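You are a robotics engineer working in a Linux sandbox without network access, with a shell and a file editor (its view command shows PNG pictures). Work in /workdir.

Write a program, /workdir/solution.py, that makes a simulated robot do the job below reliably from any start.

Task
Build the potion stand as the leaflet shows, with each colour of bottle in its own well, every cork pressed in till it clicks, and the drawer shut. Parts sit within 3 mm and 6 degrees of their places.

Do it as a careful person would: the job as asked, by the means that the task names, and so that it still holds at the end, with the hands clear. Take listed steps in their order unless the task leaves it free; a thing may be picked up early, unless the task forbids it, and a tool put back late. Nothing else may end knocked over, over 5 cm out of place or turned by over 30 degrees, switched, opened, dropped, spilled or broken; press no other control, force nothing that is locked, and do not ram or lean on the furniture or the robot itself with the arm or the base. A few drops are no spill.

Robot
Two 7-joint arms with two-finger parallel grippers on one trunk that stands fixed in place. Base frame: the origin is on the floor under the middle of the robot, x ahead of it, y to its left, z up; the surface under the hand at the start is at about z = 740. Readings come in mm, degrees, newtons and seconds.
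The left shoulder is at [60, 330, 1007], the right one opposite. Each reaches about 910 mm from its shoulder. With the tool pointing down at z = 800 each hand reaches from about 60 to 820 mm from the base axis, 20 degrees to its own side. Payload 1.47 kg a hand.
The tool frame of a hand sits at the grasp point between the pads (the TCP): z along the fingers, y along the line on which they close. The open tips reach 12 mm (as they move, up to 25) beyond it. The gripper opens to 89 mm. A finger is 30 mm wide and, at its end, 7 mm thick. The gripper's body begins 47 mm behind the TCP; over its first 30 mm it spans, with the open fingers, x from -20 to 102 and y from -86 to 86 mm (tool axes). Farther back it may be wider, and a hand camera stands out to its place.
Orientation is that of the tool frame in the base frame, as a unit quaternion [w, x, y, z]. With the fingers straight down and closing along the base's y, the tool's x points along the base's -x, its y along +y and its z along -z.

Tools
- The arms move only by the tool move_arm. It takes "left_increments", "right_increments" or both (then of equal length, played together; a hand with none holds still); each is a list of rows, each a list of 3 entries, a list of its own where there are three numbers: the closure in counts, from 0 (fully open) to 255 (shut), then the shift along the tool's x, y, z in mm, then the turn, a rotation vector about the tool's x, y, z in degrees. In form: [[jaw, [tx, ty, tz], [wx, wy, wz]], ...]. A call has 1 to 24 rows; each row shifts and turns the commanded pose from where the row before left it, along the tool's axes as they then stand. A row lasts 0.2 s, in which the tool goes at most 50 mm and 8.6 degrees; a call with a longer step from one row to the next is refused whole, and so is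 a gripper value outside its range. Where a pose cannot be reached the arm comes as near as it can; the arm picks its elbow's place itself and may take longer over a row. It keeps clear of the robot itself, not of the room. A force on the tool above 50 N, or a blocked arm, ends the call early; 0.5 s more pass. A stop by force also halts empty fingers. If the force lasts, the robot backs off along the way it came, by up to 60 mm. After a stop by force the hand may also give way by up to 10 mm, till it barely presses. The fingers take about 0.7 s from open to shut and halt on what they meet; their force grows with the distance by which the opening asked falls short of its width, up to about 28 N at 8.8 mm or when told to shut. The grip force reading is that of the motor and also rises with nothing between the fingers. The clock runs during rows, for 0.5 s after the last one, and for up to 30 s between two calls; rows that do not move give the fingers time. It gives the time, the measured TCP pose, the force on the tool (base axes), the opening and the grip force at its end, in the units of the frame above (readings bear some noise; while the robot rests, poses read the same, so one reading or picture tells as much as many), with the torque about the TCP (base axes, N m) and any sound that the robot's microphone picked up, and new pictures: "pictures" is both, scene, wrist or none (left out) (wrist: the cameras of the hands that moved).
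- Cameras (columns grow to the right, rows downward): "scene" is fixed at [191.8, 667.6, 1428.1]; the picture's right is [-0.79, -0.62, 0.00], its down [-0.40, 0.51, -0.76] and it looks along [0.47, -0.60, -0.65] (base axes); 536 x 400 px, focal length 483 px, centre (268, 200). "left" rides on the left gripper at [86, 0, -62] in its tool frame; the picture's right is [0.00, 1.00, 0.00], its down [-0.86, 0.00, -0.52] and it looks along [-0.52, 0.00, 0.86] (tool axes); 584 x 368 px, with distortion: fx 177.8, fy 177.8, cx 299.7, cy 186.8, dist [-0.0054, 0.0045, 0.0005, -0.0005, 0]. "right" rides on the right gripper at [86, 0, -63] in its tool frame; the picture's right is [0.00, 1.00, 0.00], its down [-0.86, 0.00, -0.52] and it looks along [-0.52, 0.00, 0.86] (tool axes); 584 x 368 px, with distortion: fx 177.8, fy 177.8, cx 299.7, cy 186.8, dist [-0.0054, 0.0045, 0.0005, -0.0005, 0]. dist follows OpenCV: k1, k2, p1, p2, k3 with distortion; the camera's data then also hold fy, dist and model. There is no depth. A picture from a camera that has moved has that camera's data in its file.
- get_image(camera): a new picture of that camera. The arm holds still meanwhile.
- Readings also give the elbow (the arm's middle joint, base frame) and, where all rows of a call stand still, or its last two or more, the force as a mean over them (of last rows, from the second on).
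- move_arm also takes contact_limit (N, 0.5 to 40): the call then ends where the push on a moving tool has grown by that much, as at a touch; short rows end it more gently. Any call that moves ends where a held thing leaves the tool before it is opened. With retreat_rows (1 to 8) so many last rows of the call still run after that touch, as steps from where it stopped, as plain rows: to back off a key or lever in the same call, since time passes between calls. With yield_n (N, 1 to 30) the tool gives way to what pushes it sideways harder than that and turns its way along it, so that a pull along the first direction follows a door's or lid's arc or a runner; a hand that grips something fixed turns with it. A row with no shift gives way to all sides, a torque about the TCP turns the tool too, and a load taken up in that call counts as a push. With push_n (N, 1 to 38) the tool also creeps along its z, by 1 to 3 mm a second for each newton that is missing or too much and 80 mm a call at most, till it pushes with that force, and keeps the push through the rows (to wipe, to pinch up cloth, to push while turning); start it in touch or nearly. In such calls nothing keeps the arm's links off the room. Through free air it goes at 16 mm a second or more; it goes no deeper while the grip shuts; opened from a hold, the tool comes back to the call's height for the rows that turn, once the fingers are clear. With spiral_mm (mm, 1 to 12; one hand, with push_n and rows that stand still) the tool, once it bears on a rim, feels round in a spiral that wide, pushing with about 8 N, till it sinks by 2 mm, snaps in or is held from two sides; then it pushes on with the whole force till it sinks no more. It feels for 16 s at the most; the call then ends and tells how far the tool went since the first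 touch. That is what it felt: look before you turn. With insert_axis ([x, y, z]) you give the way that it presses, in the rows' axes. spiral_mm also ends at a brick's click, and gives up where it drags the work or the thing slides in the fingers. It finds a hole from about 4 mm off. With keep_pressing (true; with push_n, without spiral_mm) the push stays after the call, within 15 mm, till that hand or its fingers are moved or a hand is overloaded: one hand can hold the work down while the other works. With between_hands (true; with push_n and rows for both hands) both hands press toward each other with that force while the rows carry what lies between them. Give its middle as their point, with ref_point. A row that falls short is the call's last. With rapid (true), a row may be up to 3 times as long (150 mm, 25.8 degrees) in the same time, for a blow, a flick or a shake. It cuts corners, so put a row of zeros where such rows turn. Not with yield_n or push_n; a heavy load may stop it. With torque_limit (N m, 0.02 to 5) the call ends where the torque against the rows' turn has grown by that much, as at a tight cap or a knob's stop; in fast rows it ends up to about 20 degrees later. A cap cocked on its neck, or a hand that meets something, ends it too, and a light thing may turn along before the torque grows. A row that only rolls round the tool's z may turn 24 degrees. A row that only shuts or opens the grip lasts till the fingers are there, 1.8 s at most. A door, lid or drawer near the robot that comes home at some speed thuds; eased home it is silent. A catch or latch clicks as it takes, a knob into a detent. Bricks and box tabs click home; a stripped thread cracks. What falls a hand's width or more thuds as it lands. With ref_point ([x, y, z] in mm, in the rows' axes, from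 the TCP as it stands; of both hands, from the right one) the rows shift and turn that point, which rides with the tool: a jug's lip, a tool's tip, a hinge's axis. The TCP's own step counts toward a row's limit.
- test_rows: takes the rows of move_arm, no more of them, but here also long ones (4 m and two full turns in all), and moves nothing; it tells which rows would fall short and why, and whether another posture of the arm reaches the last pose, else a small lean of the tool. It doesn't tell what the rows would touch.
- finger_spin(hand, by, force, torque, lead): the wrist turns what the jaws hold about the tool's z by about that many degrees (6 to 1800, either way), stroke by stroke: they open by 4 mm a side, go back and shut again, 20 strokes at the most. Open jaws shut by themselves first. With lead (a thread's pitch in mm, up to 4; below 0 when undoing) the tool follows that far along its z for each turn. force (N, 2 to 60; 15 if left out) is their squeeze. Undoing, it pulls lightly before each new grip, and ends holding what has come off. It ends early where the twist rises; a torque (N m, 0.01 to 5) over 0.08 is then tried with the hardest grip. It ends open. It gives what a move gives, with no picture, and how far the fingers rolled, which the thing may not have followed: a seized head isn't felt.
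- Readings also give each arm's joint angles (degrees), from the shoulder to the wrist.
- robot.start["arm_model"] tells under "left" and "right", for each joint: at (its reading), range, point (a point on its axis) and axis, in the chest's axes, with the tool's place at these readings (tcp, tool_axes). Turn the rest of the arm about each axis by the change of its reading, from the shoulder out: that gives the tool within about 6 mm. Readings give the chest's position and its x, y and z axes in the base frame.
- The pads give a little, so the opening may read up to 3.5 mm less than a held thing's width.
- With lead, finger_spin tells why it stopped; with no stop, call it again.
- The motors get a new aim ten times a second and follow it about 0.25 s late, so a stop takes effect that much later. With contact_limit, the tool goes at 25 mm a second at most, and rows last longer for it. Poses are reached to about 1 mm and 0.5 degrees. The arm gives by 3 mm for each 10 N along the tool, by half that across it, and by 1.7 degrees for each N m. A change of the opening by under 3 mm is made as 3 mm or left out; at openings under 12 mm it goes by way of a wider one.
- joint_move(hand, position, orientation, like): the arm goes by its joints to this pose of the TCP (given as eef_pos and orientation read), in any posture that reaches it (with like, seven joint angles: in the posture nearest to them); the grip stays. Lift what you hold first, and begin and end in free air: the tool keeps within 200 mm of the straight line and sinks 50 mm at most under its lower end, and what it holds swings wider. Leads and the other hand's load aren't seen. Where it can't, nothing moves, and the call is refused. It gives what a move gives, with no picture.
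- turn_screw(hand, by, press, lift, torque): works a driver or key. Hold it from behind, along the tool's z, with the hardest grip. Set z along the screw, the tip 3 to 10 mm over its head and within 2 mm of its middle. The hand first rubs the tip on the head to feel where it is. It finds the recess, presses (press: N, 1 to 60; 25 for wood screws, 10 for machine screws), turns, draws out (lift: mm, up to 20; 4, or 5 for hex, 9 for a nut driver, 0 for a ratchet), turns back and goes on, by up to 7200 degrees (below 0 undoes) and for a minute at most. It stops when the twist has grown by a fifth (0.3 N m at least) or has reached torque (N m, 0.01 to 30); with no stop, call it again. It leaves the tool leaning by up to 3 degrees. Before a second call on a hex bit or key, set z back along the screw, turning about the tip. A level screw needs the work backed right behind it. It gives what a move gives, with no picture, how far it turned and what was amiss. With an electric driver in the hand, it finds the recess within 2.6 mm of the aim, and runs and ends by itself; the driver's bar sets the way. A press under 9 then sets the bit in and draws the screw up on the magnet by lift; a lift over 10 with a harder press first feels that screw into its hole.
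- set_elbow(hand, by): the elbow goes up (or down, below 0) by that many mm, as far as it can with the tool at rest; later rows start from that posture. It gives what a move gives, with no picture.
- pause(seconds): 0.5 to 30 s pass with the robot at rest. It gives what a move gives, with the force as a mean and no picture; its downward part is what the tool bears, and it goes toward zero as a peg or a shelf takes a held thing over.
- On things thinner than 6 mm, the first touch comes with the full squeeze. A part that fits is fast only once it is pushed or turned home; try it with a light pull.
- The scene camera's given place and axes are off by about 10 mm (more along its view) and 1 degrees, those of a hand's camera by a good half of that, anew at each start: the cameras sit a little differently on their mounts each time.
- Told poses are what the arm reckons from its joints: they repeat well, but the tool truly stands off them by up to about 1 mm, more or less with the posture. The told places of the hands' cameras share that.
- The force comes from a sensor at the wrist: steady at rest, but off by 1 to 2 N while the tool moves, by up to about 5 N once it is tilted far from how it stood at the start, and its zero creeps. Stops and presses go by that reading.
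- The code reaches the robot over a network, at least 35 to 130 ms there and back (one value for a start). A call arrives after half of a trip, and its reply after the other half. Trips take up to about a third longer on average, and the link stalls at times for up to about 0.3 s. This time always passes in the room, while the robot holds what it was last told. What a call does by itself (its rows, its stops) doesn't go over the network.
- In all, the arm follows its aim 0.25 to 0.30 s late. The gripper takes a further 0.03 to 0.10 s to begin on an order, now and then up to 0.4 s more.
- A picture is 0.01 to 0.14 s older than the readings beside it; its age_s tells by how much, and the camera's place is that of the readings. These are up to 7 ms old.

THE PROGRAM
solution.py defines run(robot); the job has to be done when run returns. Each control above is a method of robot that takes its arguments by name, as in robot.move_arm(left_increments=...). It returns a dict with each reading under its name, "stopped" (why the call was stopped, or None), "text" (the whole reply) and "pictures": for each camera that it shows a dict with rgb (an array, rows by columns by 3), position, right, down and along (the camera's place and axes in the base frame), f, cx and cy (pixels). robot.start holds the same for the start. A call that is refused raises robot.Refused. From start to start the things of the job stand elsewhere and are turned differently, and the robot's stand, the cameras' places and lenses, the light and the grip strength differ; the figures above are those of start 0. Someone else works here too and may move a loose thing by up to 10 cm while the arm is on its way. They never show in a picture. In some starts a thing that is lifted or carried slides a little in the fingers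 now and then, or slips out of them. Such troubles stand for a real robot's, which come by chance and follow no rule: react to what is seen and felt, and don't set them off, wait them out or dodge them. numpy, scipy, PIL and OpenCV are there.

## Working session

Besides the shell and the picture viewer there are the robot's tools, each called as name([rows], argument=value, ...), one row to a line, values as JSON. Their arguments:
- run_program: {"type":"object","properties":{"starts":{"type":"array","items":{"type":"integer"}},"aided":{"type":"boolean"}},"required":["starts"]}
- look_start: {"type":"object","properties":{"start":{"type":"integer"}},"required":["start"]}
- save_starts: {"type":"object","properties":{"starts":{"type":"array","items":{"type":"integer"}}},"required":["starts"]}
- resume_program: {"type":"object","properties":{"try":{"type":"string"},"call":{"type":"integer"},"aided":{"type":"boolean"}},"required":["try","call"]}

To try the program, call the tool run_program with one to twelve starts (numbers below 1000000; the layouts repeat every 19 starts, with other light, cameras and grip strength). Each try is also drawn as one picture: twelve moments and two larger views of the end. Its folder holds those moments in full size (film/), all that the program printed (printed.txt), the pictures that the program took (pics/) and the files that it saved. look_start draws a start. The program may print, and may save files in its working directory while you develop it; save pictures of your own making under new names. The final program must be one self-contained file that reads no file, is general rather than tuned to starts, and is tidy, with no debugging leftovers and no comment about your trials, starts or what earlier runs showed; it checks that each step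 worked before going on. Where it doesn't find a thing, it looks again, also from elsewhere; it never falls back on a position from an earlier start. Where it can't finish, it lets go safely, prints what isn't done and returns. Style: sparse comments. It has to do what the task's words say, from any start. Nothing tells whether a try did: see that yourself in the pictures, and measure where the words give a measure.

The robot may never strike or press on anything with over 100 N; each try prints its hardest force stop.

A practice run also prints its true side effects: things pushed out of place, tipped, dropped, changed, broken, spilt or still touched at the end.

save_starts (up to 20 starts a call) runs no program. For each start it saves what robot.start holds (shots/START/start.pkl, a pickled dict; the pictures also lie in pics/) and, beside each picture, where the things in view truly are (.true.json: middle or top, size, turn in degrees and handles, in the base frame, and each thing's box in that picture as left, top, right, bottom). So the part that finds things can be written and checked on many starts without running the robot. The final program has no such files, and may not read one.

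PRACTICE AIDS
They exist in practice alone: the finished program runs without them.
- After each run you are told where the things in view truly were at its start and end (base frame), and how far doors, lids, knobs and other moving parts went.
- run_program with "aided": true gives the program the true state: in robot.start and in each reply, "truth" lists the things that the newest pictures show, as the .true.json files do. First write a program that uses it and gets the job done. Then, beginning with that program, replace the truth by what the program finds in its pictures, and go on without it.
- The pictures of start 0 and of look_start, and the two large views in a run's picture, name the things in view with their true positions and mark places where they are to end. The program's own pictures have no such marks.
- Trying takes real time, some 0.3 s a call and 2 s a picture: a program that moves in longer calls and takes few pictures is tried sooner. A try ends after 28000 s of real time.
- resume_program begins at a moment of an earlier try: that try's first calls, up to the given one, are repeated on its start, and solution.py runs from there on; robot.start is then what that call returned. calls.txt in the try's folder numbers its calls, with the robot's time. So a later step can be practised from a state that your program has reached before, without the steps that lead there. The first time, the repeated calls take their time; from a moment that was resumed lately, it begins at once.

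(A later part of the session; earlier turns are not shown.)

```bash
cd /workdir && cat src/80_build.py | sed -n 380,720p
```

```text
        hand.open(stance.opening)
        self.approach(stance, stance.off, stance.q[1])
        self.confirm(thing, self.look(hand))
        self.grasp(thing, stance, thing.pose @ inv(believed), stance.obstacles)
        hand.go(moved(hand.aimed, stance.way), 6)

    def grasp(self, thing, stance, correction, obstacles):
        hand, grip, goal = stance.hand, stance.grip, correction @ stance.pose
        if box_gap(placed(hand.boxes(stance.opening, grip.width), goal), obstacles) < -0.5:
            raise Trouble(f"the {thing.name} lies otherwise than was thought")
        hand.go(goal @ shift(z=-32))
        if not hand.line(goal, contact_limit=6) and gap(hand.pose, goal)[0] > 4:
            hand.line(goal @ shift(z=-45))
            self.lose(thing)
            raise Trouble(f"the fingers met something at the {thing.name}")
        hand.open(0)
        log("closed", hand.opening, grip.width, untwist(inv(goal) @ hand.pose), hand.force, *sound(hand))
        if not max(grip.width - 4, 0.3 * grip.width) < hand.opening < grip.width + 2.5:
            hand.open(stance.opening + 4)
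            hand.line(goal @ shift(z=-45))
            self.lose(thing)
            raise Trouble(f"the fingers missed the {thing.name}")
        slip = untwist(inv(correction @ stance.at @ grip.pose) @ hand.pose) * (1, 0, 1, 0, 1, 0)
        thing.pose = hand.pose @ inv(grip.pose @ twist(slip))
        hand.take(thing, grip.seats)

    def hand_over(self, giver):
        """Passes the held part to the other hand; says whether there was a way."""
        thing, taker, hold = giver.load, self.other(giver), self.held_grip(giver)
        pairs = (meeting(giver, hold, taker, grip, self.board.pose[2, 3], self.obstacles([thing]))
                 for _, grip in self.takers(giver, hold, thing)[:5])
        give, take = next((pair for pair in pairs if pair), (None, None))
        if give is None:
            return False
        log("hand over", tell(give), tell(take), take.grip.seats)
        self.approach(give, give.pose, give.q[0])
        self.stance = take
        taker.open(take.opening)
        self.travel(taker, take.off, take.q[1], may_park=False)
        fit = self.fit_part([self.look(h) for h in self.hands], thing, self.solids([thing]))
        log("held", fit.support, untwist(inv(thing.pose) @ fit.pose))
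        if fit.support > 0.42:
            thing.pose, giver.grip = fit.pose, inv(giver.pose) @ fit.pose
        self.grasp(thing, take, thing.pose @ inv(take.at), giver.solid())
        self.release(give)
        return True

    @staticmethod
    def release(stance):
        hand = stance.hand
        hand.let_go()
        hand.open(max(stance.opening, hand.opening + 4))
        hand.go(hand.aimed @ shift(z=-45), 10)

    def set_down(self, stance):
        hand, thing = stance.hand, stance.hand.load
        log("set down", tell(stance), stance.at[:3, 3])
        goal = moved(stance.at @ inv(hand.grip), stance.rise * UP)
        self.approach(stance, moved(goal, stance.way), stance.q[2])
        hand.line(moved(goal, -3 * UP), 2.5, contact_limit=2.5)
        self.release(stance)
        thing.lost = True

    def drag(self, thing):
        """Draws a part that no grip reaches toward free room, under the shut fingertips; says if there was a way."""
        boxes, solids, obstacles = thing.boxes(), self.solids([thing]), self.obstacles([thing])
        above = corners(boxes).mean(0) + 200 * UP
        top = above - min(200, first_hit(above, -UP[None], boxes)[0]) * UP

        def room(way):
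            gaps = [box_gap(placed(boxes, frame(way * t)), solids) for t in (0.15, 0.4, 0.7, 1)]
            return gaps[-1] + 3 * min(0, *gaps) + min(0, carry(inv(self.board.pose), top + way)[0] + 170)

        for way in sorted([turn("z", a) @ (45, 0, 0) for a in range(0, 360, 15)], key=room, reverse=True)[:6]:
            _, stance = best_stance([Stance(hand, touch, frame(top), way, obstacles, [2])
                                     for hand, touch in product(self.hands, TOUCHES)])
            if stance and room(way) > 0:
                hand = stance.hand
                log("drag", thing.name, tell(stance), top, way, room(way))
                hand.open(0)
                self.approach(stance, stance.off, stance.q[1])
                self.confirm(thing, self.look(hand))
                thing.lost, thing.moves = True, thing.moves + 1
                if not hand.line(moved(stance.pose, -5 * UP), 3, contact_limit=2):
                    hand.line(moved(hand.aimed, -2.3 * UP))
                    hand.line(moved(hand.aimed, way), 1.9, contact_limit=7)
                hand.go(hand.aimed @ shift(z=-45))
                return True
        return False

    def insert(self, stance):
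        """Lines the held part up by eye, then feels for its seat with light touches."""
        hand, thing = stance.hand, stance.hand.load
        log("insert", tell(stance))
        variant, out, engaged = inv(self.goal(thing)[0]) @ stance.at, unit(stance.way), self.engagement(thing)

        def final():
            return self.goal(thing)[0] @ variant @ inv(hand.grip)

        before = moved(final(), stance.way)
        higher = self.straight(hand, stance.q[2], before, moved(before, 15 * UP), hand.boxes(), stance.obstacles, 0)
        self.approach(stance, *((before, stance.q[2]) if higher is None else (moved(before, 15 * UP), higher)))
        idle = hand.force
        for attempt in range(6):
            if attempt % 2 == 0:
                self.watch(self.other(hand), thing, final(), afresh=attempt > 0)
            if not self.measure(thing):
                self.watch(self.other(hand), thing, final())
                self.measure(thing)
            for _ in range(3):
                if box_gap(placed(hand.boxes(), final()), self.around_seat(thing)) < -1:
                    raise Trouble(f"the {thing.name} has shifted too far in the fingers")
                hover = moved(final(), (engaged + 4) * out)
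                distance, angle = gap(hand.pose, hover)
                if distance < 2.5 and angle < 1.5:
                    break
                if distance > 45:
                    raise Trouble("the stand has been moved")
                if distance > 8:
                    hand.go(moved(hover, 7 * out), 5, contact_limit=6)
                hand.line(hover, 3, contact_limit=4)
                self.measure(thing)
            if self.feel(hand, final(), out, engaged, attempt, idle):
                if not self.measure(thing) or self.deep_enough(thing, inv(variant), out):
                    return
            hand.go(moved(hand.aimed, (engaged + 4 - (hand.aimed - final())[:3, 3] @ out) * out), 5)
        hand.seats = thing.shape is SIDE and not hand.failed_near(stance.pose)
        raise Trouble(f"the {thing.name} won't go in")

    def deep_enough(self, thing, variant, out):
        short = carry(thing.pose @ variant - self.goal(thing)[0], JOINTS[thing.shape]) @ out
        log("short", short)
        return short.max() < 3

    def feel(self, hand, goal, out, level, attempt, idle):
        """Light touches on a widening spiral. Each keeps the depth gained so far, and gives way to a sideways push."""
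        thing, top = hand.load, level
        step = 0.22 + attempt * (0.14 if thing.shape in ROUND else 0.07)
        for k in range(6):
            radius, angle = step * np.sqrt(k), 2.4 * (k + 6 * attempt)
            a, b, c = radius * np.array([np.cos(angle), np.sin(angle), 0.5 * np.sin(2.2 * angle)])
            nudge = (0, a, b / 2, 0, 0, 0) if thing is self.drawer else (a, b, 0, 0, 0, c)
            for _ in range(3):
                nudged = goal @ hand.grip @ twist(nudge) @ inv(hand.grip)
                hand.go(moved(nudged, (level + 3) * out))
                aside = np.cross(out, np.cross(hand.force - idle, out))
                log("aside", aside)
                if np.linalg.norm(aside) < 1.3:
                    break
                goal = moved(goal, np.clip(0.3 * aside, -0.8, 0.8))
            if hand.line(moved(nudged, 1.0 * out), 0.95, contact_limit=2 if thing is self.drawer else 3):
                hand.line(moved(nudged, (-5.5 if thing.shape is CORK else -1.5) * out), 1, contact_limit=5)
            log("peck", untwist(inv(self.goal(thing)[0]) @ thing.pose), hand.force - idle, bool(hand.stopped), *sound(hand))
            level = min(top, (hand.pose[:3, 3] - goal[:3, 3]) @ out)
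            if level < -4:
                hand.seats = False
                hand.go(moved(goal, (top + 4) * out), 5)
                raise Trouble(f"the {thing.name} met nothing at its seat")
            if level < min(2.2, top - 1):
                return True
        return False

    def shove(self, thing, out, room):
        """Pushes a part home with the shut fingers; says if it clicked."""
        target, obstacles = self.target(thing), self.around_seat(thing)
        options = [s for hand, grip in product(self.hands, PUSHES[thing.shape])
                   for s in stances(hand, grip, thing.shape, target, room * out, obstacles, [2])]
        _, stance = best_stance(options, 4)
        if stance is None:
            raise Trouble(f"no way to push the {thing.name}")
        hand, clicks = stance.hand, stance.hand.clicks
        log("shove", tell(stance))
        hand.open(0)
        self.approach(stance, moved(stance.pose, room * out), stance.q[2])
        if thing is self.drawer:
            hand.line(moved(stance.pose, -0.7 * out), 2, contact_limit=10)
            log("pushed", hand.pose[:3, 3] - stance.pose[:3, 3], hand.force, hand.stopped, sound(hand))
        elif not hand.line(moved(stance.pose, -6 * out), 2, contact_limit=3) and gap(hand.pose, stance.pose)[0] < 7:
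            log("touch", hand.pose[:3, 3] - stance.pose[:3, 3], hand.force, sound(hand))
            hand.press(-out, 46)
        hand.go(moved(stance.pose, 12 * out))
        hand.go(hand.aimed @ shift(z=-35))
        hand.open(30)
        return hand.clicks > clicks

    # -------------------------------------------------------------- the steps

    def move_aside(self, thing):
        detour = self.detour(thing)
        if detour:
            self.pick(thing, detour.pick)
            self.set_down(detour.put)
            thing.moves += 1
        return detour is not None

    @staticmethod
    def held_grip(hand):
        return Grip(inv(hand.grip) @ shift(z=tip_reach(hand.width)), hand.width, 0, hand.seats)

    def carry_on(self, hand):
        """Seats the held part; if this grip won't do for that, hands it over or sets it down."""
        thing = hand.load
        _, put = best_stance(stances(hand, self.held_grip(hand), thing.shape, *self.goal(thing),
                                     self.around_seat(thing), (9, 4)))
        if put and hand.seats:
            self.seat(thing, put)
        elif thing.shape in ROUND:
            self.put_away(hand)
        elif not self.hand_over(hand):
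            self.seat(thing, put) if put else self.put_away(hand)

    def fetch(self, thing):
        """Picks a loose part up, or first moves what hinders that."""
        hindering = self.in_the_way(thing) + (self.shut_in() if thing.shape not in ROUND else [])
        for other in hindering:
            if other.moves < 3 and (self.move_aside(other) or (other.shape is CORK and self.drag(other))):
                return
        plan = self.plan(thing)
        if plan.pick:
            self.pick(thing, plan.pick)
            self.seat(thing, plan.put)
            return
        if (thing.shape in ROUND or (thing is self.drawer and thing.pose[2, 2] > 0.95)) and self.move_aside(thing):
            return
        stance = None if thing.shape in ROUND else self.relay(thing)
        if stance:
            self.pick(thing, stance)
        elif thing.shape is BOTTLE or not self.drag(thing):
            gaps = {t: box_gap(t.boxes(), thing.boxes(), 60) for t in self.loose() if t is not thing and t.moves < 3}
            if not any(self.move_aside(t) for t in sorted(gaps, key=gaps.get)[:2] if gaps[t] < 60):
                thing.lost, thing.tries = True, thing.tries + 6
                raise Trouble(f"no grip for the {thing.name}")

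    def advance(self, thing):
        """Takes a part one stage nearer to its seat."""
        holder = next((h for h in self.hands if h.load), None)
        if holder:
            return self.carry_on(holder) if holder.load is thing else self.put_away(holder)
        if thing.placed:
            return self.settle(thing)
        if thing.shape is CORK:
            self.choose_cork(thing)
        missing = next((t for t in self.parts if t.lost and t.pose is not None), thing)
        return self.seek(missing) if missing.lost else self.fetch(thing)

    def choose_cork(self, cork):
        """Any cork fits any bottle: takes the handiest of those that lie about."""
        corks = [c for c in self.loose() if c.shape is CORK]
        if corks:
            best = min(corks, key=lambda c: self.plan(cork, c.pose, [c]).cost)
            cork.pose, cork.lost, best.pose, best.lost = best.pose, best.lost, cork.pose, cork.lost

    def put_away(self, hand):
        """Sets the held part down as it rests best, or else just as it is held."""
        thing, obstacles = hand.load, self.obstacles([hand.load])
        places, lowest = list(self.free_places(thing)), corners(thing.boxes()).min(0)[2]
        height = self.board.pose[2, 3] + 0.5 + thing.pose[2, 3] - lowest
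        as_held = [frame((*poses[0][:2, 3], height), thing.pose[:3, :3]) for poses in places]
        twins = [spin("z", a) for a in range(0, 360, 30 if thing.shape in ROUND else 360)]
        groups = [[pose @ twin for pose in poses for twin in twins] for poses in places] + [as_held]
        for rises, poses in product(((0, 1.5, 4), (10, 25)), groups):
            options = [Stance(hand, self.held_grip(hand), at, 30 * UP, obstacles, (9, 4), rises) for at in poses]
            _, stance = best_stance(options)
            if stance:
                return self.set_down(stance)
        raise Trouble(f"no place to set the {thing.name} down")

    def seat(self, thing, stance):
        self.insert(stance)
        self.release(stance)
        thing.pose, thing.placed = self.goal(thing)[0], True

    def sits(self, thing):
        error = untwist(inv(self.target(thing)) @ thing.pose)
        log("sits", thing.name, error)
        return np.linalg.norm(error[:3]) < 2.2 and np.linalg.norm(error[3:5]) < 5

    def settle(self, thing):
        """Pushes a part home where it needs that, and checks that it sits."""
        if thing is self.drawer:
            self.shove(thing, -self.base.pose[:3, 0], 36)
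        if thing.shape is CORK and self.shove(thing, UP, 14):
            thing.pose, thing.done = self.target(thing), True
            return
        for hand in None, *self.hands:
            if hand:
                self.watch(hand, thing)
            seen = self.measure(thing)
            if seen and self.sits(thing):
                thing.done = thing.shape is not CORK
                thing.tries += 4 * (not thing.done)
                return
        thing.placed, thing.lost = seen and thing is self.drawer, not seen
        raise Trouble(f"the {thing.name} doesn't sit right")

    def finish(self, thing):
        while not thing.done and thing.tries < 30 and all(host.done for host in thing.hosts):
            thing.tries, self.stance = thing.tries + 1, None
            try:
                self.advance(thing)
            except Exception as trouble:
                print(trouble)
                log("TROUBLE", trouble, type(trouble) is not Trouble and _tb.format_exc())
                thing.tries += 1
                if self.stance:
                    self.stance.hand.failures.append(self.stance.pose)

    def build(self):
        self.get_bearings()
        self.take_stock()
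        for thing in self.parts:
            self.finish(thing)

    def leave(self):
        """Sets down what the hands hold, at worst on whatever is under them, and takes them clear."""
        for way, hand in product((self.put_away, self.put_away, Hand.lower), self.hands):
            if hand.load:
                with suppress(Trouble):
                    way(hand)
        if not self.board.lost:
            self.park(*self.hands, *self.hands)


def run(robot):
    builder = Builder(robot)
    try:
        builder.build()
    except Trouble as trouble:
        print(trouble)
    finally:
        builder.leave()
    undone = [thing.name for thing in builder.parts if not thing.done]
    print("Not in place: " + ", ".join(undone) if undone else "The potion stand is built.")
```

```bash
cd /workdir && cat src/30_view.py src/72_hunt.py
```

```text
# ---------------------------------------------------------------- pictures

class Unknown:
    """A small rigid motion to be estimated, with the spread expected of it."""

    def __init__(self, spread):
        self.x, self.spread = np.zeros(6), np.array(spread, float)


class Lens:
    """A camera at a place: what it would show, without a picture."""

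    def __init__(self, picture, told, mount, blockers, wobble=(0.6, 0.12)):
        self.told, self.mount, self.blockers = told, mount, blockers
        self.wobble = Unknown(np.repeat(wobble, 3))
        self.focal = np.array([picture["f"], picture.get("fy", picture["f"])])
        self.centre = np.array([picture["cx"], picture["cy"]])
        self.dist = np.array(picture.get("dist", np.zeros(5)), float)
        self.size = np.array(picture["rgb"].shape[1::-1])

    @property
    def pose(self):
        return self.told @ twist(self.mount.x) @ twist(self.wobble.x)

    def pixels(self, C):
        """Pixels of points given in the camera's frame."""
        z = np.maximum(C[..., 2], 1.0)
        x, y = np.clip(C[..., 0] / z, -2.5, 2.5), np.clip(C[..., 1] / z, -2.5, 2.5)
        k1, k2, p1, p2, k3 = self.dist
        r = x * x + y * y
        g = 1 + r * (k1 + r * (k2 + r * k3))
        bent = [x * g + 2 * p1 * x * y + p2 * (r + 2 * x * x), y * g + p1 * (r + 2 * y * y) + 2 * p2 * x * y]
        return np.stack(bent, -1) * self.focal + self.centre

    def project(self, P):
        return self.pixels(carry(inv(self.pose), P))

    def rays(self, uv):
        """Rays of unit depth through pixels, in the base frame."""
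        K = np.array([[self.focal[0], 0, self.centre[0]], [0, self.focal[1], self.centre[1]], [0, 0, 1]])
        xy = cv2.undistortPoints(np.float64(uv).reshape(-1, 1, 2), K, self.dist)[:, 0]
        return np.c_[xy, np.ones(len(xy))] @ self.pose[:3, :3].T

    def shows(self, P, boxes=joined(), border=3):
        T = self.pose
        C = carry(inv(T), P)
        uv = self.pixels(C)
        ok = (C[:, 2] > 20) & (uv > border).all(1) & (uv < self.size - 1 - border).all(1)
        ok[ok] = first_hit(T[:3, 3], P[ok] - T[:3, 3], joined(self.blockers, boxes)) > 1
        return ok

    def outline(self, shape, T, others=joined(), most=None):
        """The edges of a shape that this view shows: points, pixels, normals, brighter side, lengths.

        A normal is one pixel long, or 0.6 mm where that is more: the shapes are no truer than that."""
        eye = self.pose[:3, 3]
        sight = unit(carry(inv(T), eye) - shape.samples[:, 0])
        first, second = np.einsum("nki,ni->kn", shape.samples[:, 2:], sight) > 0
        pick = np.nonzero((first ^ second) | (first & (shape.styles[:, 0] == 0)))[0]
        if most and len(pick) > most:
            pick = pick[np.linspace(0, len(pick) - 1, most).astype(int)]
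        boxes = joined(placed(grown(shape.boxes, -0.5), T), others)
        pick = pick[self.shows(carry(T, shape.samples[pick, 0]), boxes)]
        P, step, n1, n2 = (shape.samples[pick] @ T[:3, :3].T).transpose(1, 0, 2)
        P = P + T[:3, 3]
        across = unit(np.cross(step, P - eye))
        uv, along, aside = self.project(np.array([P, P + step * 0.1, P + across * 0.1]))
        along = (along - uv) * 10
        normal = unit(along[:, ::-1] * (1, -1))
        scale = 10 * ((aside - uv) * normal).sum(1, keepdims=True)
        across, normal = across * np.sign(scale), normal * np.clip(0.6 * np.abs(scale), 1, 4)
        brighter = np.where((first ^ second)[pick], -shape.styles[pick, 1] * np.sign((across * (n1 + n2)).sum(1)),
                            shape.styles[pick, 2] * np.sign((across * (n1 - n2)).sum(1)))
        return P, uv, normal, brighter, np.minimum(np.linalg.norm(along, axis=1) / 3, 1)


def camera_pose(picture):
    axes = np.array([picture[k] for k in ("right", "down", "along")]).T
    return frame(picture["position"], Rotation.from_matrix(axes).as_matrix())


class View(Lens):
    def __init__(self, picture, mount, blockers, wobble=(0.6, 0.12)):
        super().__init__(picture, camera_pose(picture), mount, blockers, wobble)
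        rgb = np.float32(picture["rgb"])
        self.image = cv2.GaussianBlur(rgb, (0, 0), 0.6)
        grain = np.median(np.abs(self.image - cv2.GaussianBlur(rgb, (0, 0), 1.5)))
        self.faint = 1.0 + 2.5 * grain

    def edges(self, uv, normal, brighter, reach):
        """Offsets along the normals to the nearest clear edges, and their strengths from 0 to 1."""
        s = np.arange(-np.ceil(reach) - 1, np.ceil(reach) + 1.1, 0.5)
        line = uv[:, None] + normal[:, None] * s[:, None]
        along = (normal[:, ::-1] * (1, -1))[:, None]
        profile = sum(cv2.remap(self.image, np.float32(line + k * along), None, cv2.INTER_CUBIC,
                                borderMode=cv2.BORDER_REPLICATE) for k in (-0.8, 0, 0.8)) / 3
        slope = profile[:, 2:] - profile[:, :-2]
        g = np.linalg.norm(slope, axis=2) * (slope.sum(2) * brighter[:, None] >= 0)
        left, middle, right, s = g[:, :-2], g[:, 1:-1], g[:, 2:], s[2:-2]
        peak = (middle >= left) & (middle > right)
        merit = peak * np.sqrt(np.maximum(middle - self.faint, 0)) * np.exp(-(s / reach) ** 2)
        best = np.arange(len(uv)), merit.argmax(1)
        a, b, c = left[best], middle[best], right[best]
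        offset = s[best[1]] + np.clip(0.25 * (a - c) / np.minimum(a - 2 * b + c, -1e-6), -0.3, 0.3)
        return offset, (merit[best] > 0) * np.clip((b / self.faint - 1) / 2, 0, 1)

    @cached_property
    def nearness(self):
        """For eight directions, how near each pixel is to an edge of that direction."""
        image = cv2.GaussianBlur(self.image, (0, 0), 0.6)
        gx, gy = (cv2.Sobel(image, cv2.CV_32F, *d, scale=1 / 8) for d in ((1, 0), (0, 1)))
        xx, yy, xy = (gx * gx).sum(2), (gy * gy).sum(2), (gx * gy).sum(2)
        g, angle = np.sqrt(np.hypot(xx - yy, 2 * xy)), np.arctan2(2 * xy, xx - yy) / 2
        v, u = np.float32(np.indices(g.shape))
        ridge = np.all([g >= cv2.remap(g, u + k * np.cos(angle), v + k * np.sin(angle), cv2.INTER_LINEAR)
                        for k in (-1, 1)], 0)
        g = ridge * np.maximum(g - 0.7 * self.faint, 0)
        g = g / (g + 0.5 * self.faint + 0.02 * image.mean(2))
        maps = np.float32([g * np.clip((np.abs(np.cos(angle - a)) - 0.85) / 0.11, 0, 1)
                           for a in np.arange(8) * np.pi / 8])
        for k in range(4):
            kernel = cv2.getStructuringElement(cv2.MORPH_RECT if k % 2 else cv2.MORPH_CROSS, (3, 3))
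            maps = np.maximum(maps, [cv2.dilate(m, kernel) * (4 - k) / (5 - k) for m in maps])
        return np.float16(cv2.GaussianBlur(np.vstack(maps - 0.4 * maps.mean(0)), (0, 0), 0.6)).reshape(maps.shape)

    def match(self, P, normal, weight):
        """Edge scores of many placings P[k] of the same outline."""
        u, v = np.clip(np.rint(self.project(P)), 0, self.size - 1).astype(int).transpose(2, 0, 1)
        direction = np.rint(np.arctan2(normal[:, 1], normal[:, 0]) * 8 / np.pi).astype(int) % 8
        return self.nearness[direction, v, u] @ weight


# ---------------------------------------------------------------- fitting shapes to pictures

class Fit(Unknown):
    """A shape near a pose; spread holds in the anchor's frame. Only the listed views count, if any."""

    def __init__(self, shape, pose, spread, anchor=None, views=None):
        super().__init__(spread)
        self.shape, self.guess, self.views = shape, pose, views
        self.anchor = frame(pose[:3, 3]) if anchor is None else anchor
        self.support = self.seen = 0.0

    @property
    def pose(self):
        return self.anchor @ twist(self.x) @ inv(self.anchor) @ self.guess

    def boxes(self):
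        return placed(grown(self.shape.boxes, 0.6), self.pose)

    def scatter(self, views, others=joined(), rounds=5, count=300):
        """Random search for the start of the fit."""
        rng = np.random.default_rng(0)
        width = self.spread.copy()
        for _ in range(rounds):
            X = self.x + rng.normal(size=(count, 6)) * width * (np.arange(count) > 0)[:, None]
            R = self.anchor[:3, :3] @ Rotation.from_rotvec(np.radians(X[:, 3:])).as_matrix()
            score, total = -0.004 * ((X / self.spread) ** 2).sum(1), 1e-9
            matches = np.zeros(count)
            for view in self.views or views:
                P, _, normal, _, weight = view.outline(self.shape, self.pose, others, 250)
                P = carry(inv(self.anchor @ twist(self.x)), P)
                matches += view.match(P @ R.transpose(0, 2, 1) + carry(self.anchor, X[:, None, :3]), normal, weight)
                total += weight.sum()
            elite = X[np.argsort(-score - matches / total)[:count // 15]]
            self.x, width = elite[0], 0.75 * elite.std(0) + 0.2 * width


class Problem:
    """Fits seen in views. Unknown are the fits, the wobble of views that aren't steady and, if asked, the mounts."""

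    def __init__(self, views, fits, others=joined(), mounts=False, steady=False):
        self.views, self.fits, self.others = views, fits, others
        cameras = [v.wobble for v in views if not steady] + [v.mount for v in views if mounts]
        self.unknowns = list(dict.fromkeys(fits + cameras))
        self.columns = {u: slice(6 * i, 6 * i + 6) for i, u in enumerate(self.unknowns)}
        self.prior = np.concatenate([u.spread for u in self.unknowns]) ** -2.0

    def equations(self):
        for view, (i, fit) in product(self.views, enumerate(self.fits)):
            if fit.views and view not in fit.views:
                continue
            around = joined(self.others, *[f.boxes() for f in self.fits if f is not fit])
            P, uv, normal, brighter, length = view.outline(fit.shape, fit.pose, around)
            if not len(P):
                continue
            pull = (((view.project(P + 0.1 * np.eye(3)[:, None]) - uv) * normal).sum(2) / (normal ** 2).sum(1)).T * 10
            J = np.zeros((len(P), len(self.prior)))
            for unknown, T, sign in ((fit, fit.anchor @ twist(fit.x), 1), (view.wobble, view.pose, -1),
                                     (view.mount, view.pose, -1)):
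                if unknown in self.columns:
                    lever = np.radians(np.cross(P - T[:3, 3], pull))
                    J[:, self.columns[unknown]] = sign * np.c_[pull @ T[:3, :3], lever @ T[:3, :3]]
            yield view, (uv, normal, brighter), J, length, np.full(len(P), i)

    def solve(self, reaches=(3, 2, 1.5, 1.2)):
        """Robust least squares on the edges. Each fit learns how much of it was seen, and how well it agrees."""
        for reach in reaches:
            rows = [(*view.edges(*marks, reach), *rest) for view, marks, *rest in self.equations()]
            if not rows:
                return
            offset, strength, J, length, owner = map(np.concatenate, zip(*rows))
            x = np.concatenate([u.x for u in self.unknowns])
            step = np.zeros(len(x))
            for scale in (1.0, 0.6, 0.4, 0.35):
                weight = 4 * strength * length / (1 + ((offset - J @ step) / (scale * reach)) ** 2) ** 2
                normal = J.T @ (J * weight[:, None]) + np.diag(self.prior)
                step = np.linalg.solve(normal, J.T @ (weight * offset) - self.prior * x)
            for u in self.unknowns:
                u.x = u.x + step[self.columns[u]]
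        agree = np.minimum(2 * strength, 1) * np.exp(-((offset - J @ step) / 0.8) ** 2)
        for i, fit in enumerate(self.fits):
            fit.seen = length[owner == i].sum()
            fit.support = (agree * length)[owner == i].sum() / (fit.seen + 2)

    def doubt(self, joints, weights):
        """How uncertain the views leave the first fit's place, at the worst of these (point, other fit) pairs."""
        normal = np.diag(self.prior) + sum(J.T @ (J * length[:, None]) for _, _, J, length, _ in self.equations())
        covariance, worst = np.linalg.inv(normal), 0.0
        for p, other in joints:
            A = np.zeros((3, len(normal)))
            for fit, sign in (self.fits[0], 1), (other, -1):
                R, lever = fit.anchor[:3, :3], p - fit.anchor[:3, 3]
                A[:, self.columns[fit]] = sign * np.c_[R, np.radians(np.cross(R.T, lever)).T]
            worst = max(worst, np.diag(A @ covariance @ A.T) @ weights)
        return np.sqrt(worst)


class Hunt:
    """Finds a thing that may lie anyhow, or on other things: random poses climb on its colour and its edges."""

    def __init__(self, world, views, thing):
        self.world, self.views, self.thing, self.rng = world, views, thing, np.random.default_rng(len(views))
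        self.others = world.solids([thing])
        boxes = thing.shape.boxes
        inside = boxes[self.rng.choice(len(boxes), 400, p=boxes[:, 4].prod(1) / boxes[:, 4].prod(1).sum())]
        inside = inside[:, 3] + np.einsum("ni,nij->nj", self.rng.uniform(-1, 1, (400, 3)) * inside[:, 4], inside[:, :3])
        self.middle = inside.mean(0)
        self.body, self.hull = inside[:24] - self.middle, corners(boxes) - self.middle
        pick = self.rng.permutation(len(thing.shape.samples))[:400 if thing.shape in ROUND else 130]
        self.samples = thing.shape.samples[pick] - np.outer((1, 0, 0, 0), self.middle)
        self.creases = thing.shape.styles[pick, 0] == 0
        self.clues = [self.clue(view) for view in views]

    def clue(self, view):
        """In cells of 4 pixels: how deep the view goes, and how much more like the thing it is than expected."""
        v, u = np.mgrid[1.5:view.size[1]:4, 1.5:view.size[0]:4]
        eye, rays = view.pose[:3, 3], view.rays(np.c_[u.ravel(), v.ravel()])
        depth, mat = (first_hit(eye, rays, boxes).reshape(u.shape) for boxes in
                      (joined(view.blockers, self.others), box(*MAT_SPAN, (-1, 0), self.world.board.pose)))
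        like = cv2.resize(np.float32(likeness(view.image, view.white, self.thing.tint)), u.shape[::-1],
                          interpolation=cv2.INTER_AREA)
        return view, depth, like - (mat >= depth) * np.quantile(like[mat >= depth], 0.7)

    def tinted(self, P):
        total = 0.0
        for view, depth, like in self.clues:
            C = carry(inv(view.pose), P)
            cell, shown = self.cells(view, view.pixels(C), C, depth)
            total = total + np.where(shown, like[cell[0] // 4, cell[1] // 4], 0.15)
        return total / len(self.clues)

    @staticmethod
    def cells(view, uv, C, depth):
        u, v = np.moveaxis(np.clip(uv + 0.5, 0, view.size - 1).astype(int), -1, 0)
        inside = (u > 0) & (v > 0) & (u < view.size[0] - 1) & (v < view.size[1] - 1)
        return (v, u), inside & (C[..., 2] > 20) & (C[..., 2] < depth[v // 4, u // 4] + 3)

    def score(self, R, p, count):
        """For the middle at p; count is how many edge samples are used."""
        if len(p) > 1500:
            return np.concatenate([self.score(R[i:i + 1500], p[i:i + 1500], count) for i in range(0, len(p), 1500)])
        S, match, seen = self.samples[:count], 0.0, 0.15 * count * len(self.views)
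        for view, depth, _ in self.clues if count else ():
            T = inv(view.pose)
            axes, origin = (T[:3, :3] @ R).transpose(0, 2, 1), carry(T, p)[:, None]
            C = S[:, 0] @ axes + origin
            uv = view.pixels(C)
            along = view.pixels(C + S[:, 1] @ axes) - uv
            eye = -(axes * origin).sum(2)
            first, second = (eye @ S[:, k].T > (S[:, k] * S[:, 0]).sum(1) for k in (2, 3))
            cell, shown = self.cells(view, uv, C, depth)
            shown &= (first ^ second) | (first & self.creases[:count])
            direction = (np.rint(np.arctan2(along[..., 1], along[..., 0]) * 8 / np.pi).astype(int) + 4) % 8
            match = match + (view.nearness[direction, cell[0], cell[1]] * shown).sum(1, dtype=float)
            seen = seen + shown.sum(1)
        low = (R[:, 2] @ self.hull.T).min(1) + p[:, 2] - self.world.board.pose[2, 3]
        colour = self.tinted(self.body @ R.transpose(0, 2, 1) + p[:, None]).mean(1)
        return match / (seen + 1e-9) + 0.4 * colour + np.minimum(low + 8, 0) / 50 - np.maximum(low - 20, 0) / 800

    def guesses(self, centre, half, n):
        """Turned as it was last or as it can rest, give or take a tilt, or anyhow; placed where its colour shows."""
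        rng, ground = self.rng, self.world.board.pose[2, 3]
        P = np.vstack([patch(span(centre[0], half), span(centre[1], half), 5, ground + z) for z in range(0, 110, 6)])
        weight = np.maximum(self.tinted(P), 0.05) ** 4 * np.exp((ground - P[:, 2]) / 40)
        p = P[rng.choice(len(P), n, p=weight / weight.sum())] + rng.normal(size=(n, 3)) * 4
        rests = rng.choice(RESTS[self.thing.shape] + [np.eye(4)], n)[:, :3, :3]
        R = Rotation.from_rotvec(rng.uniform(0, 2 * np.pi, (n, 1)) * UP).as_matrix() @ rests
        if self.thing.pose is not None:
            R[::5] = self.thing.pose[:3, :3]
        return Rotation.from_rotvec(rng.normal(size=(n, 3)) * rng.choice((0.08, 0.2, 0.7), (n, 1))).as_matrix() @ R, p

    def climb(self, R, p, reach, count):
        """Each pose takes the best of some random steps, turning about some point of the thing."""
        k, size = 24, np.linalg.norm(self.hull, axis=1).max()
        steps = self.rng.normal(size=(len(p), k, 2, 3)) * reach * (self.rng.random((len(p), k, 2, 3)) < 0.5)
        steps[:, 0] = 0
        turns = Rotation.from_rotvec(steps[:, :, 0].reshape(-1, 3) * 1.5 / size).as_matrix()
        S = R[:, None] @ turns.reshape(-1, k, 3, 3)
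        pivots = self.samples[self.rng.integers(0, len(self.samples), (len(p), k)), 0, :, None]
        q = p[:, None] + ((R[:, None] - S) @ pivots + R[:, None] @ steps[:, :, 1, :, None])[..., 0]
        score = self.score(S.reshape(-1, 3, 3), q.reshape(-1, 3), count).reshape(-1, k)
        best = np.arange(len(p)), score.argmax(1)
        return S[best], q[best], score[best]

    def merit(self, fit):
        """How much speaks for a fit; only the colour of the drawer's knob tells its front from its back."""
        boxes, evidence = placed(fit.shape.boxes, fit.pose), (fit.support - 0.45) * fit.seen
        if fit.shape is DRAWER:
            knob = boxes[-1:, 3]
            for view in self.views:
                if view.shows(knob, joined(self.others, boxes[:-4]))[0]:
                    u, v = np.rint(view.project(knob[0])).astype(int)
                    evidence += 60 * (likeness(view.image[v - 1:v + 2, u - 1:u + 2], view.white, BRASS).mean() - 0.25)
        firm = self.world.obstacles([self.thing, self.world.board, *self.world.nudgeable(self.thing)])
        return evidence if box_gap(boxes, firm) > -3.5 else -np.inf

    def fitted(self, pose):
        fit = Fit(self.thing.shape, pose, [3, 3, 3, 4, 4, 4], frame(carry(pose, self.middle)))
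        Problem(self.views, [fit], grown(self.others, 1), steady=True).solve()
        return fit

    def run(self, centre, half):
        R, p = self.guesses(centre, half, 60000)
        for count, keep, crowd in (0, 20000, 1000), (len(self.samples) // 3, 600, 25):
            order = np.argsort(-self.score(R, p, count))
            cells = p[order] // 30 @ (1e4, 1e2, 1)
            best = order[np.sort(np.concatenate([np.nonzero(cells == c)[0][:crowd] for c in np.unique(cells)]))[:keep]]
            R, p = R[best], p[best]
        for keep, reach, share in (240, 6, 3), (100, 4.5, 2), (50, 4, 1), (24, 3, 1), (8, 1.5, 1):
            for _ in range(1200 // len(p) + 1 if len(p) > 100 else 8):
                R, p, score = self.climb(R, p, reach, len(self.samples) // share)
            order = np.argsort(-score)
            R, p = R[order], p[order]
            close = (np.linalg.norm(p - p[:, None], axis=2) < 5) & (np.einsum("aij,bij->ab", R, R) > 2.97)
            best = np.nonzero(~np.tril(close, -1).any(1))[0][:keep]
            R, p = R[best], p[best]
        best = max([self.fitted(frame(b, a) @ frame(-self.middle)) for a, b in zip(R, p)], key=self.merit)
        centre = frame((0, 0, self.middle[2] + (self.hull[:, 2].min() + self.hull[:, 2].max()) / 2))
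        flips = [best.pose @ centre @ spin(axis, 180) @ inv(centre) for axis in "xyz"]
        best = max([best, *map(self.fitted, flips + [best.pose])], key=self.merit)
        log("hunt", best.pose[:3, 3], best.pose[:3, 2], best.support, best.seen, self.merit(best))
        return best if best.support > 0.57 and self.merit(best) > 0.4 * np.ptp(self.hull, axis=0).max() else None
```

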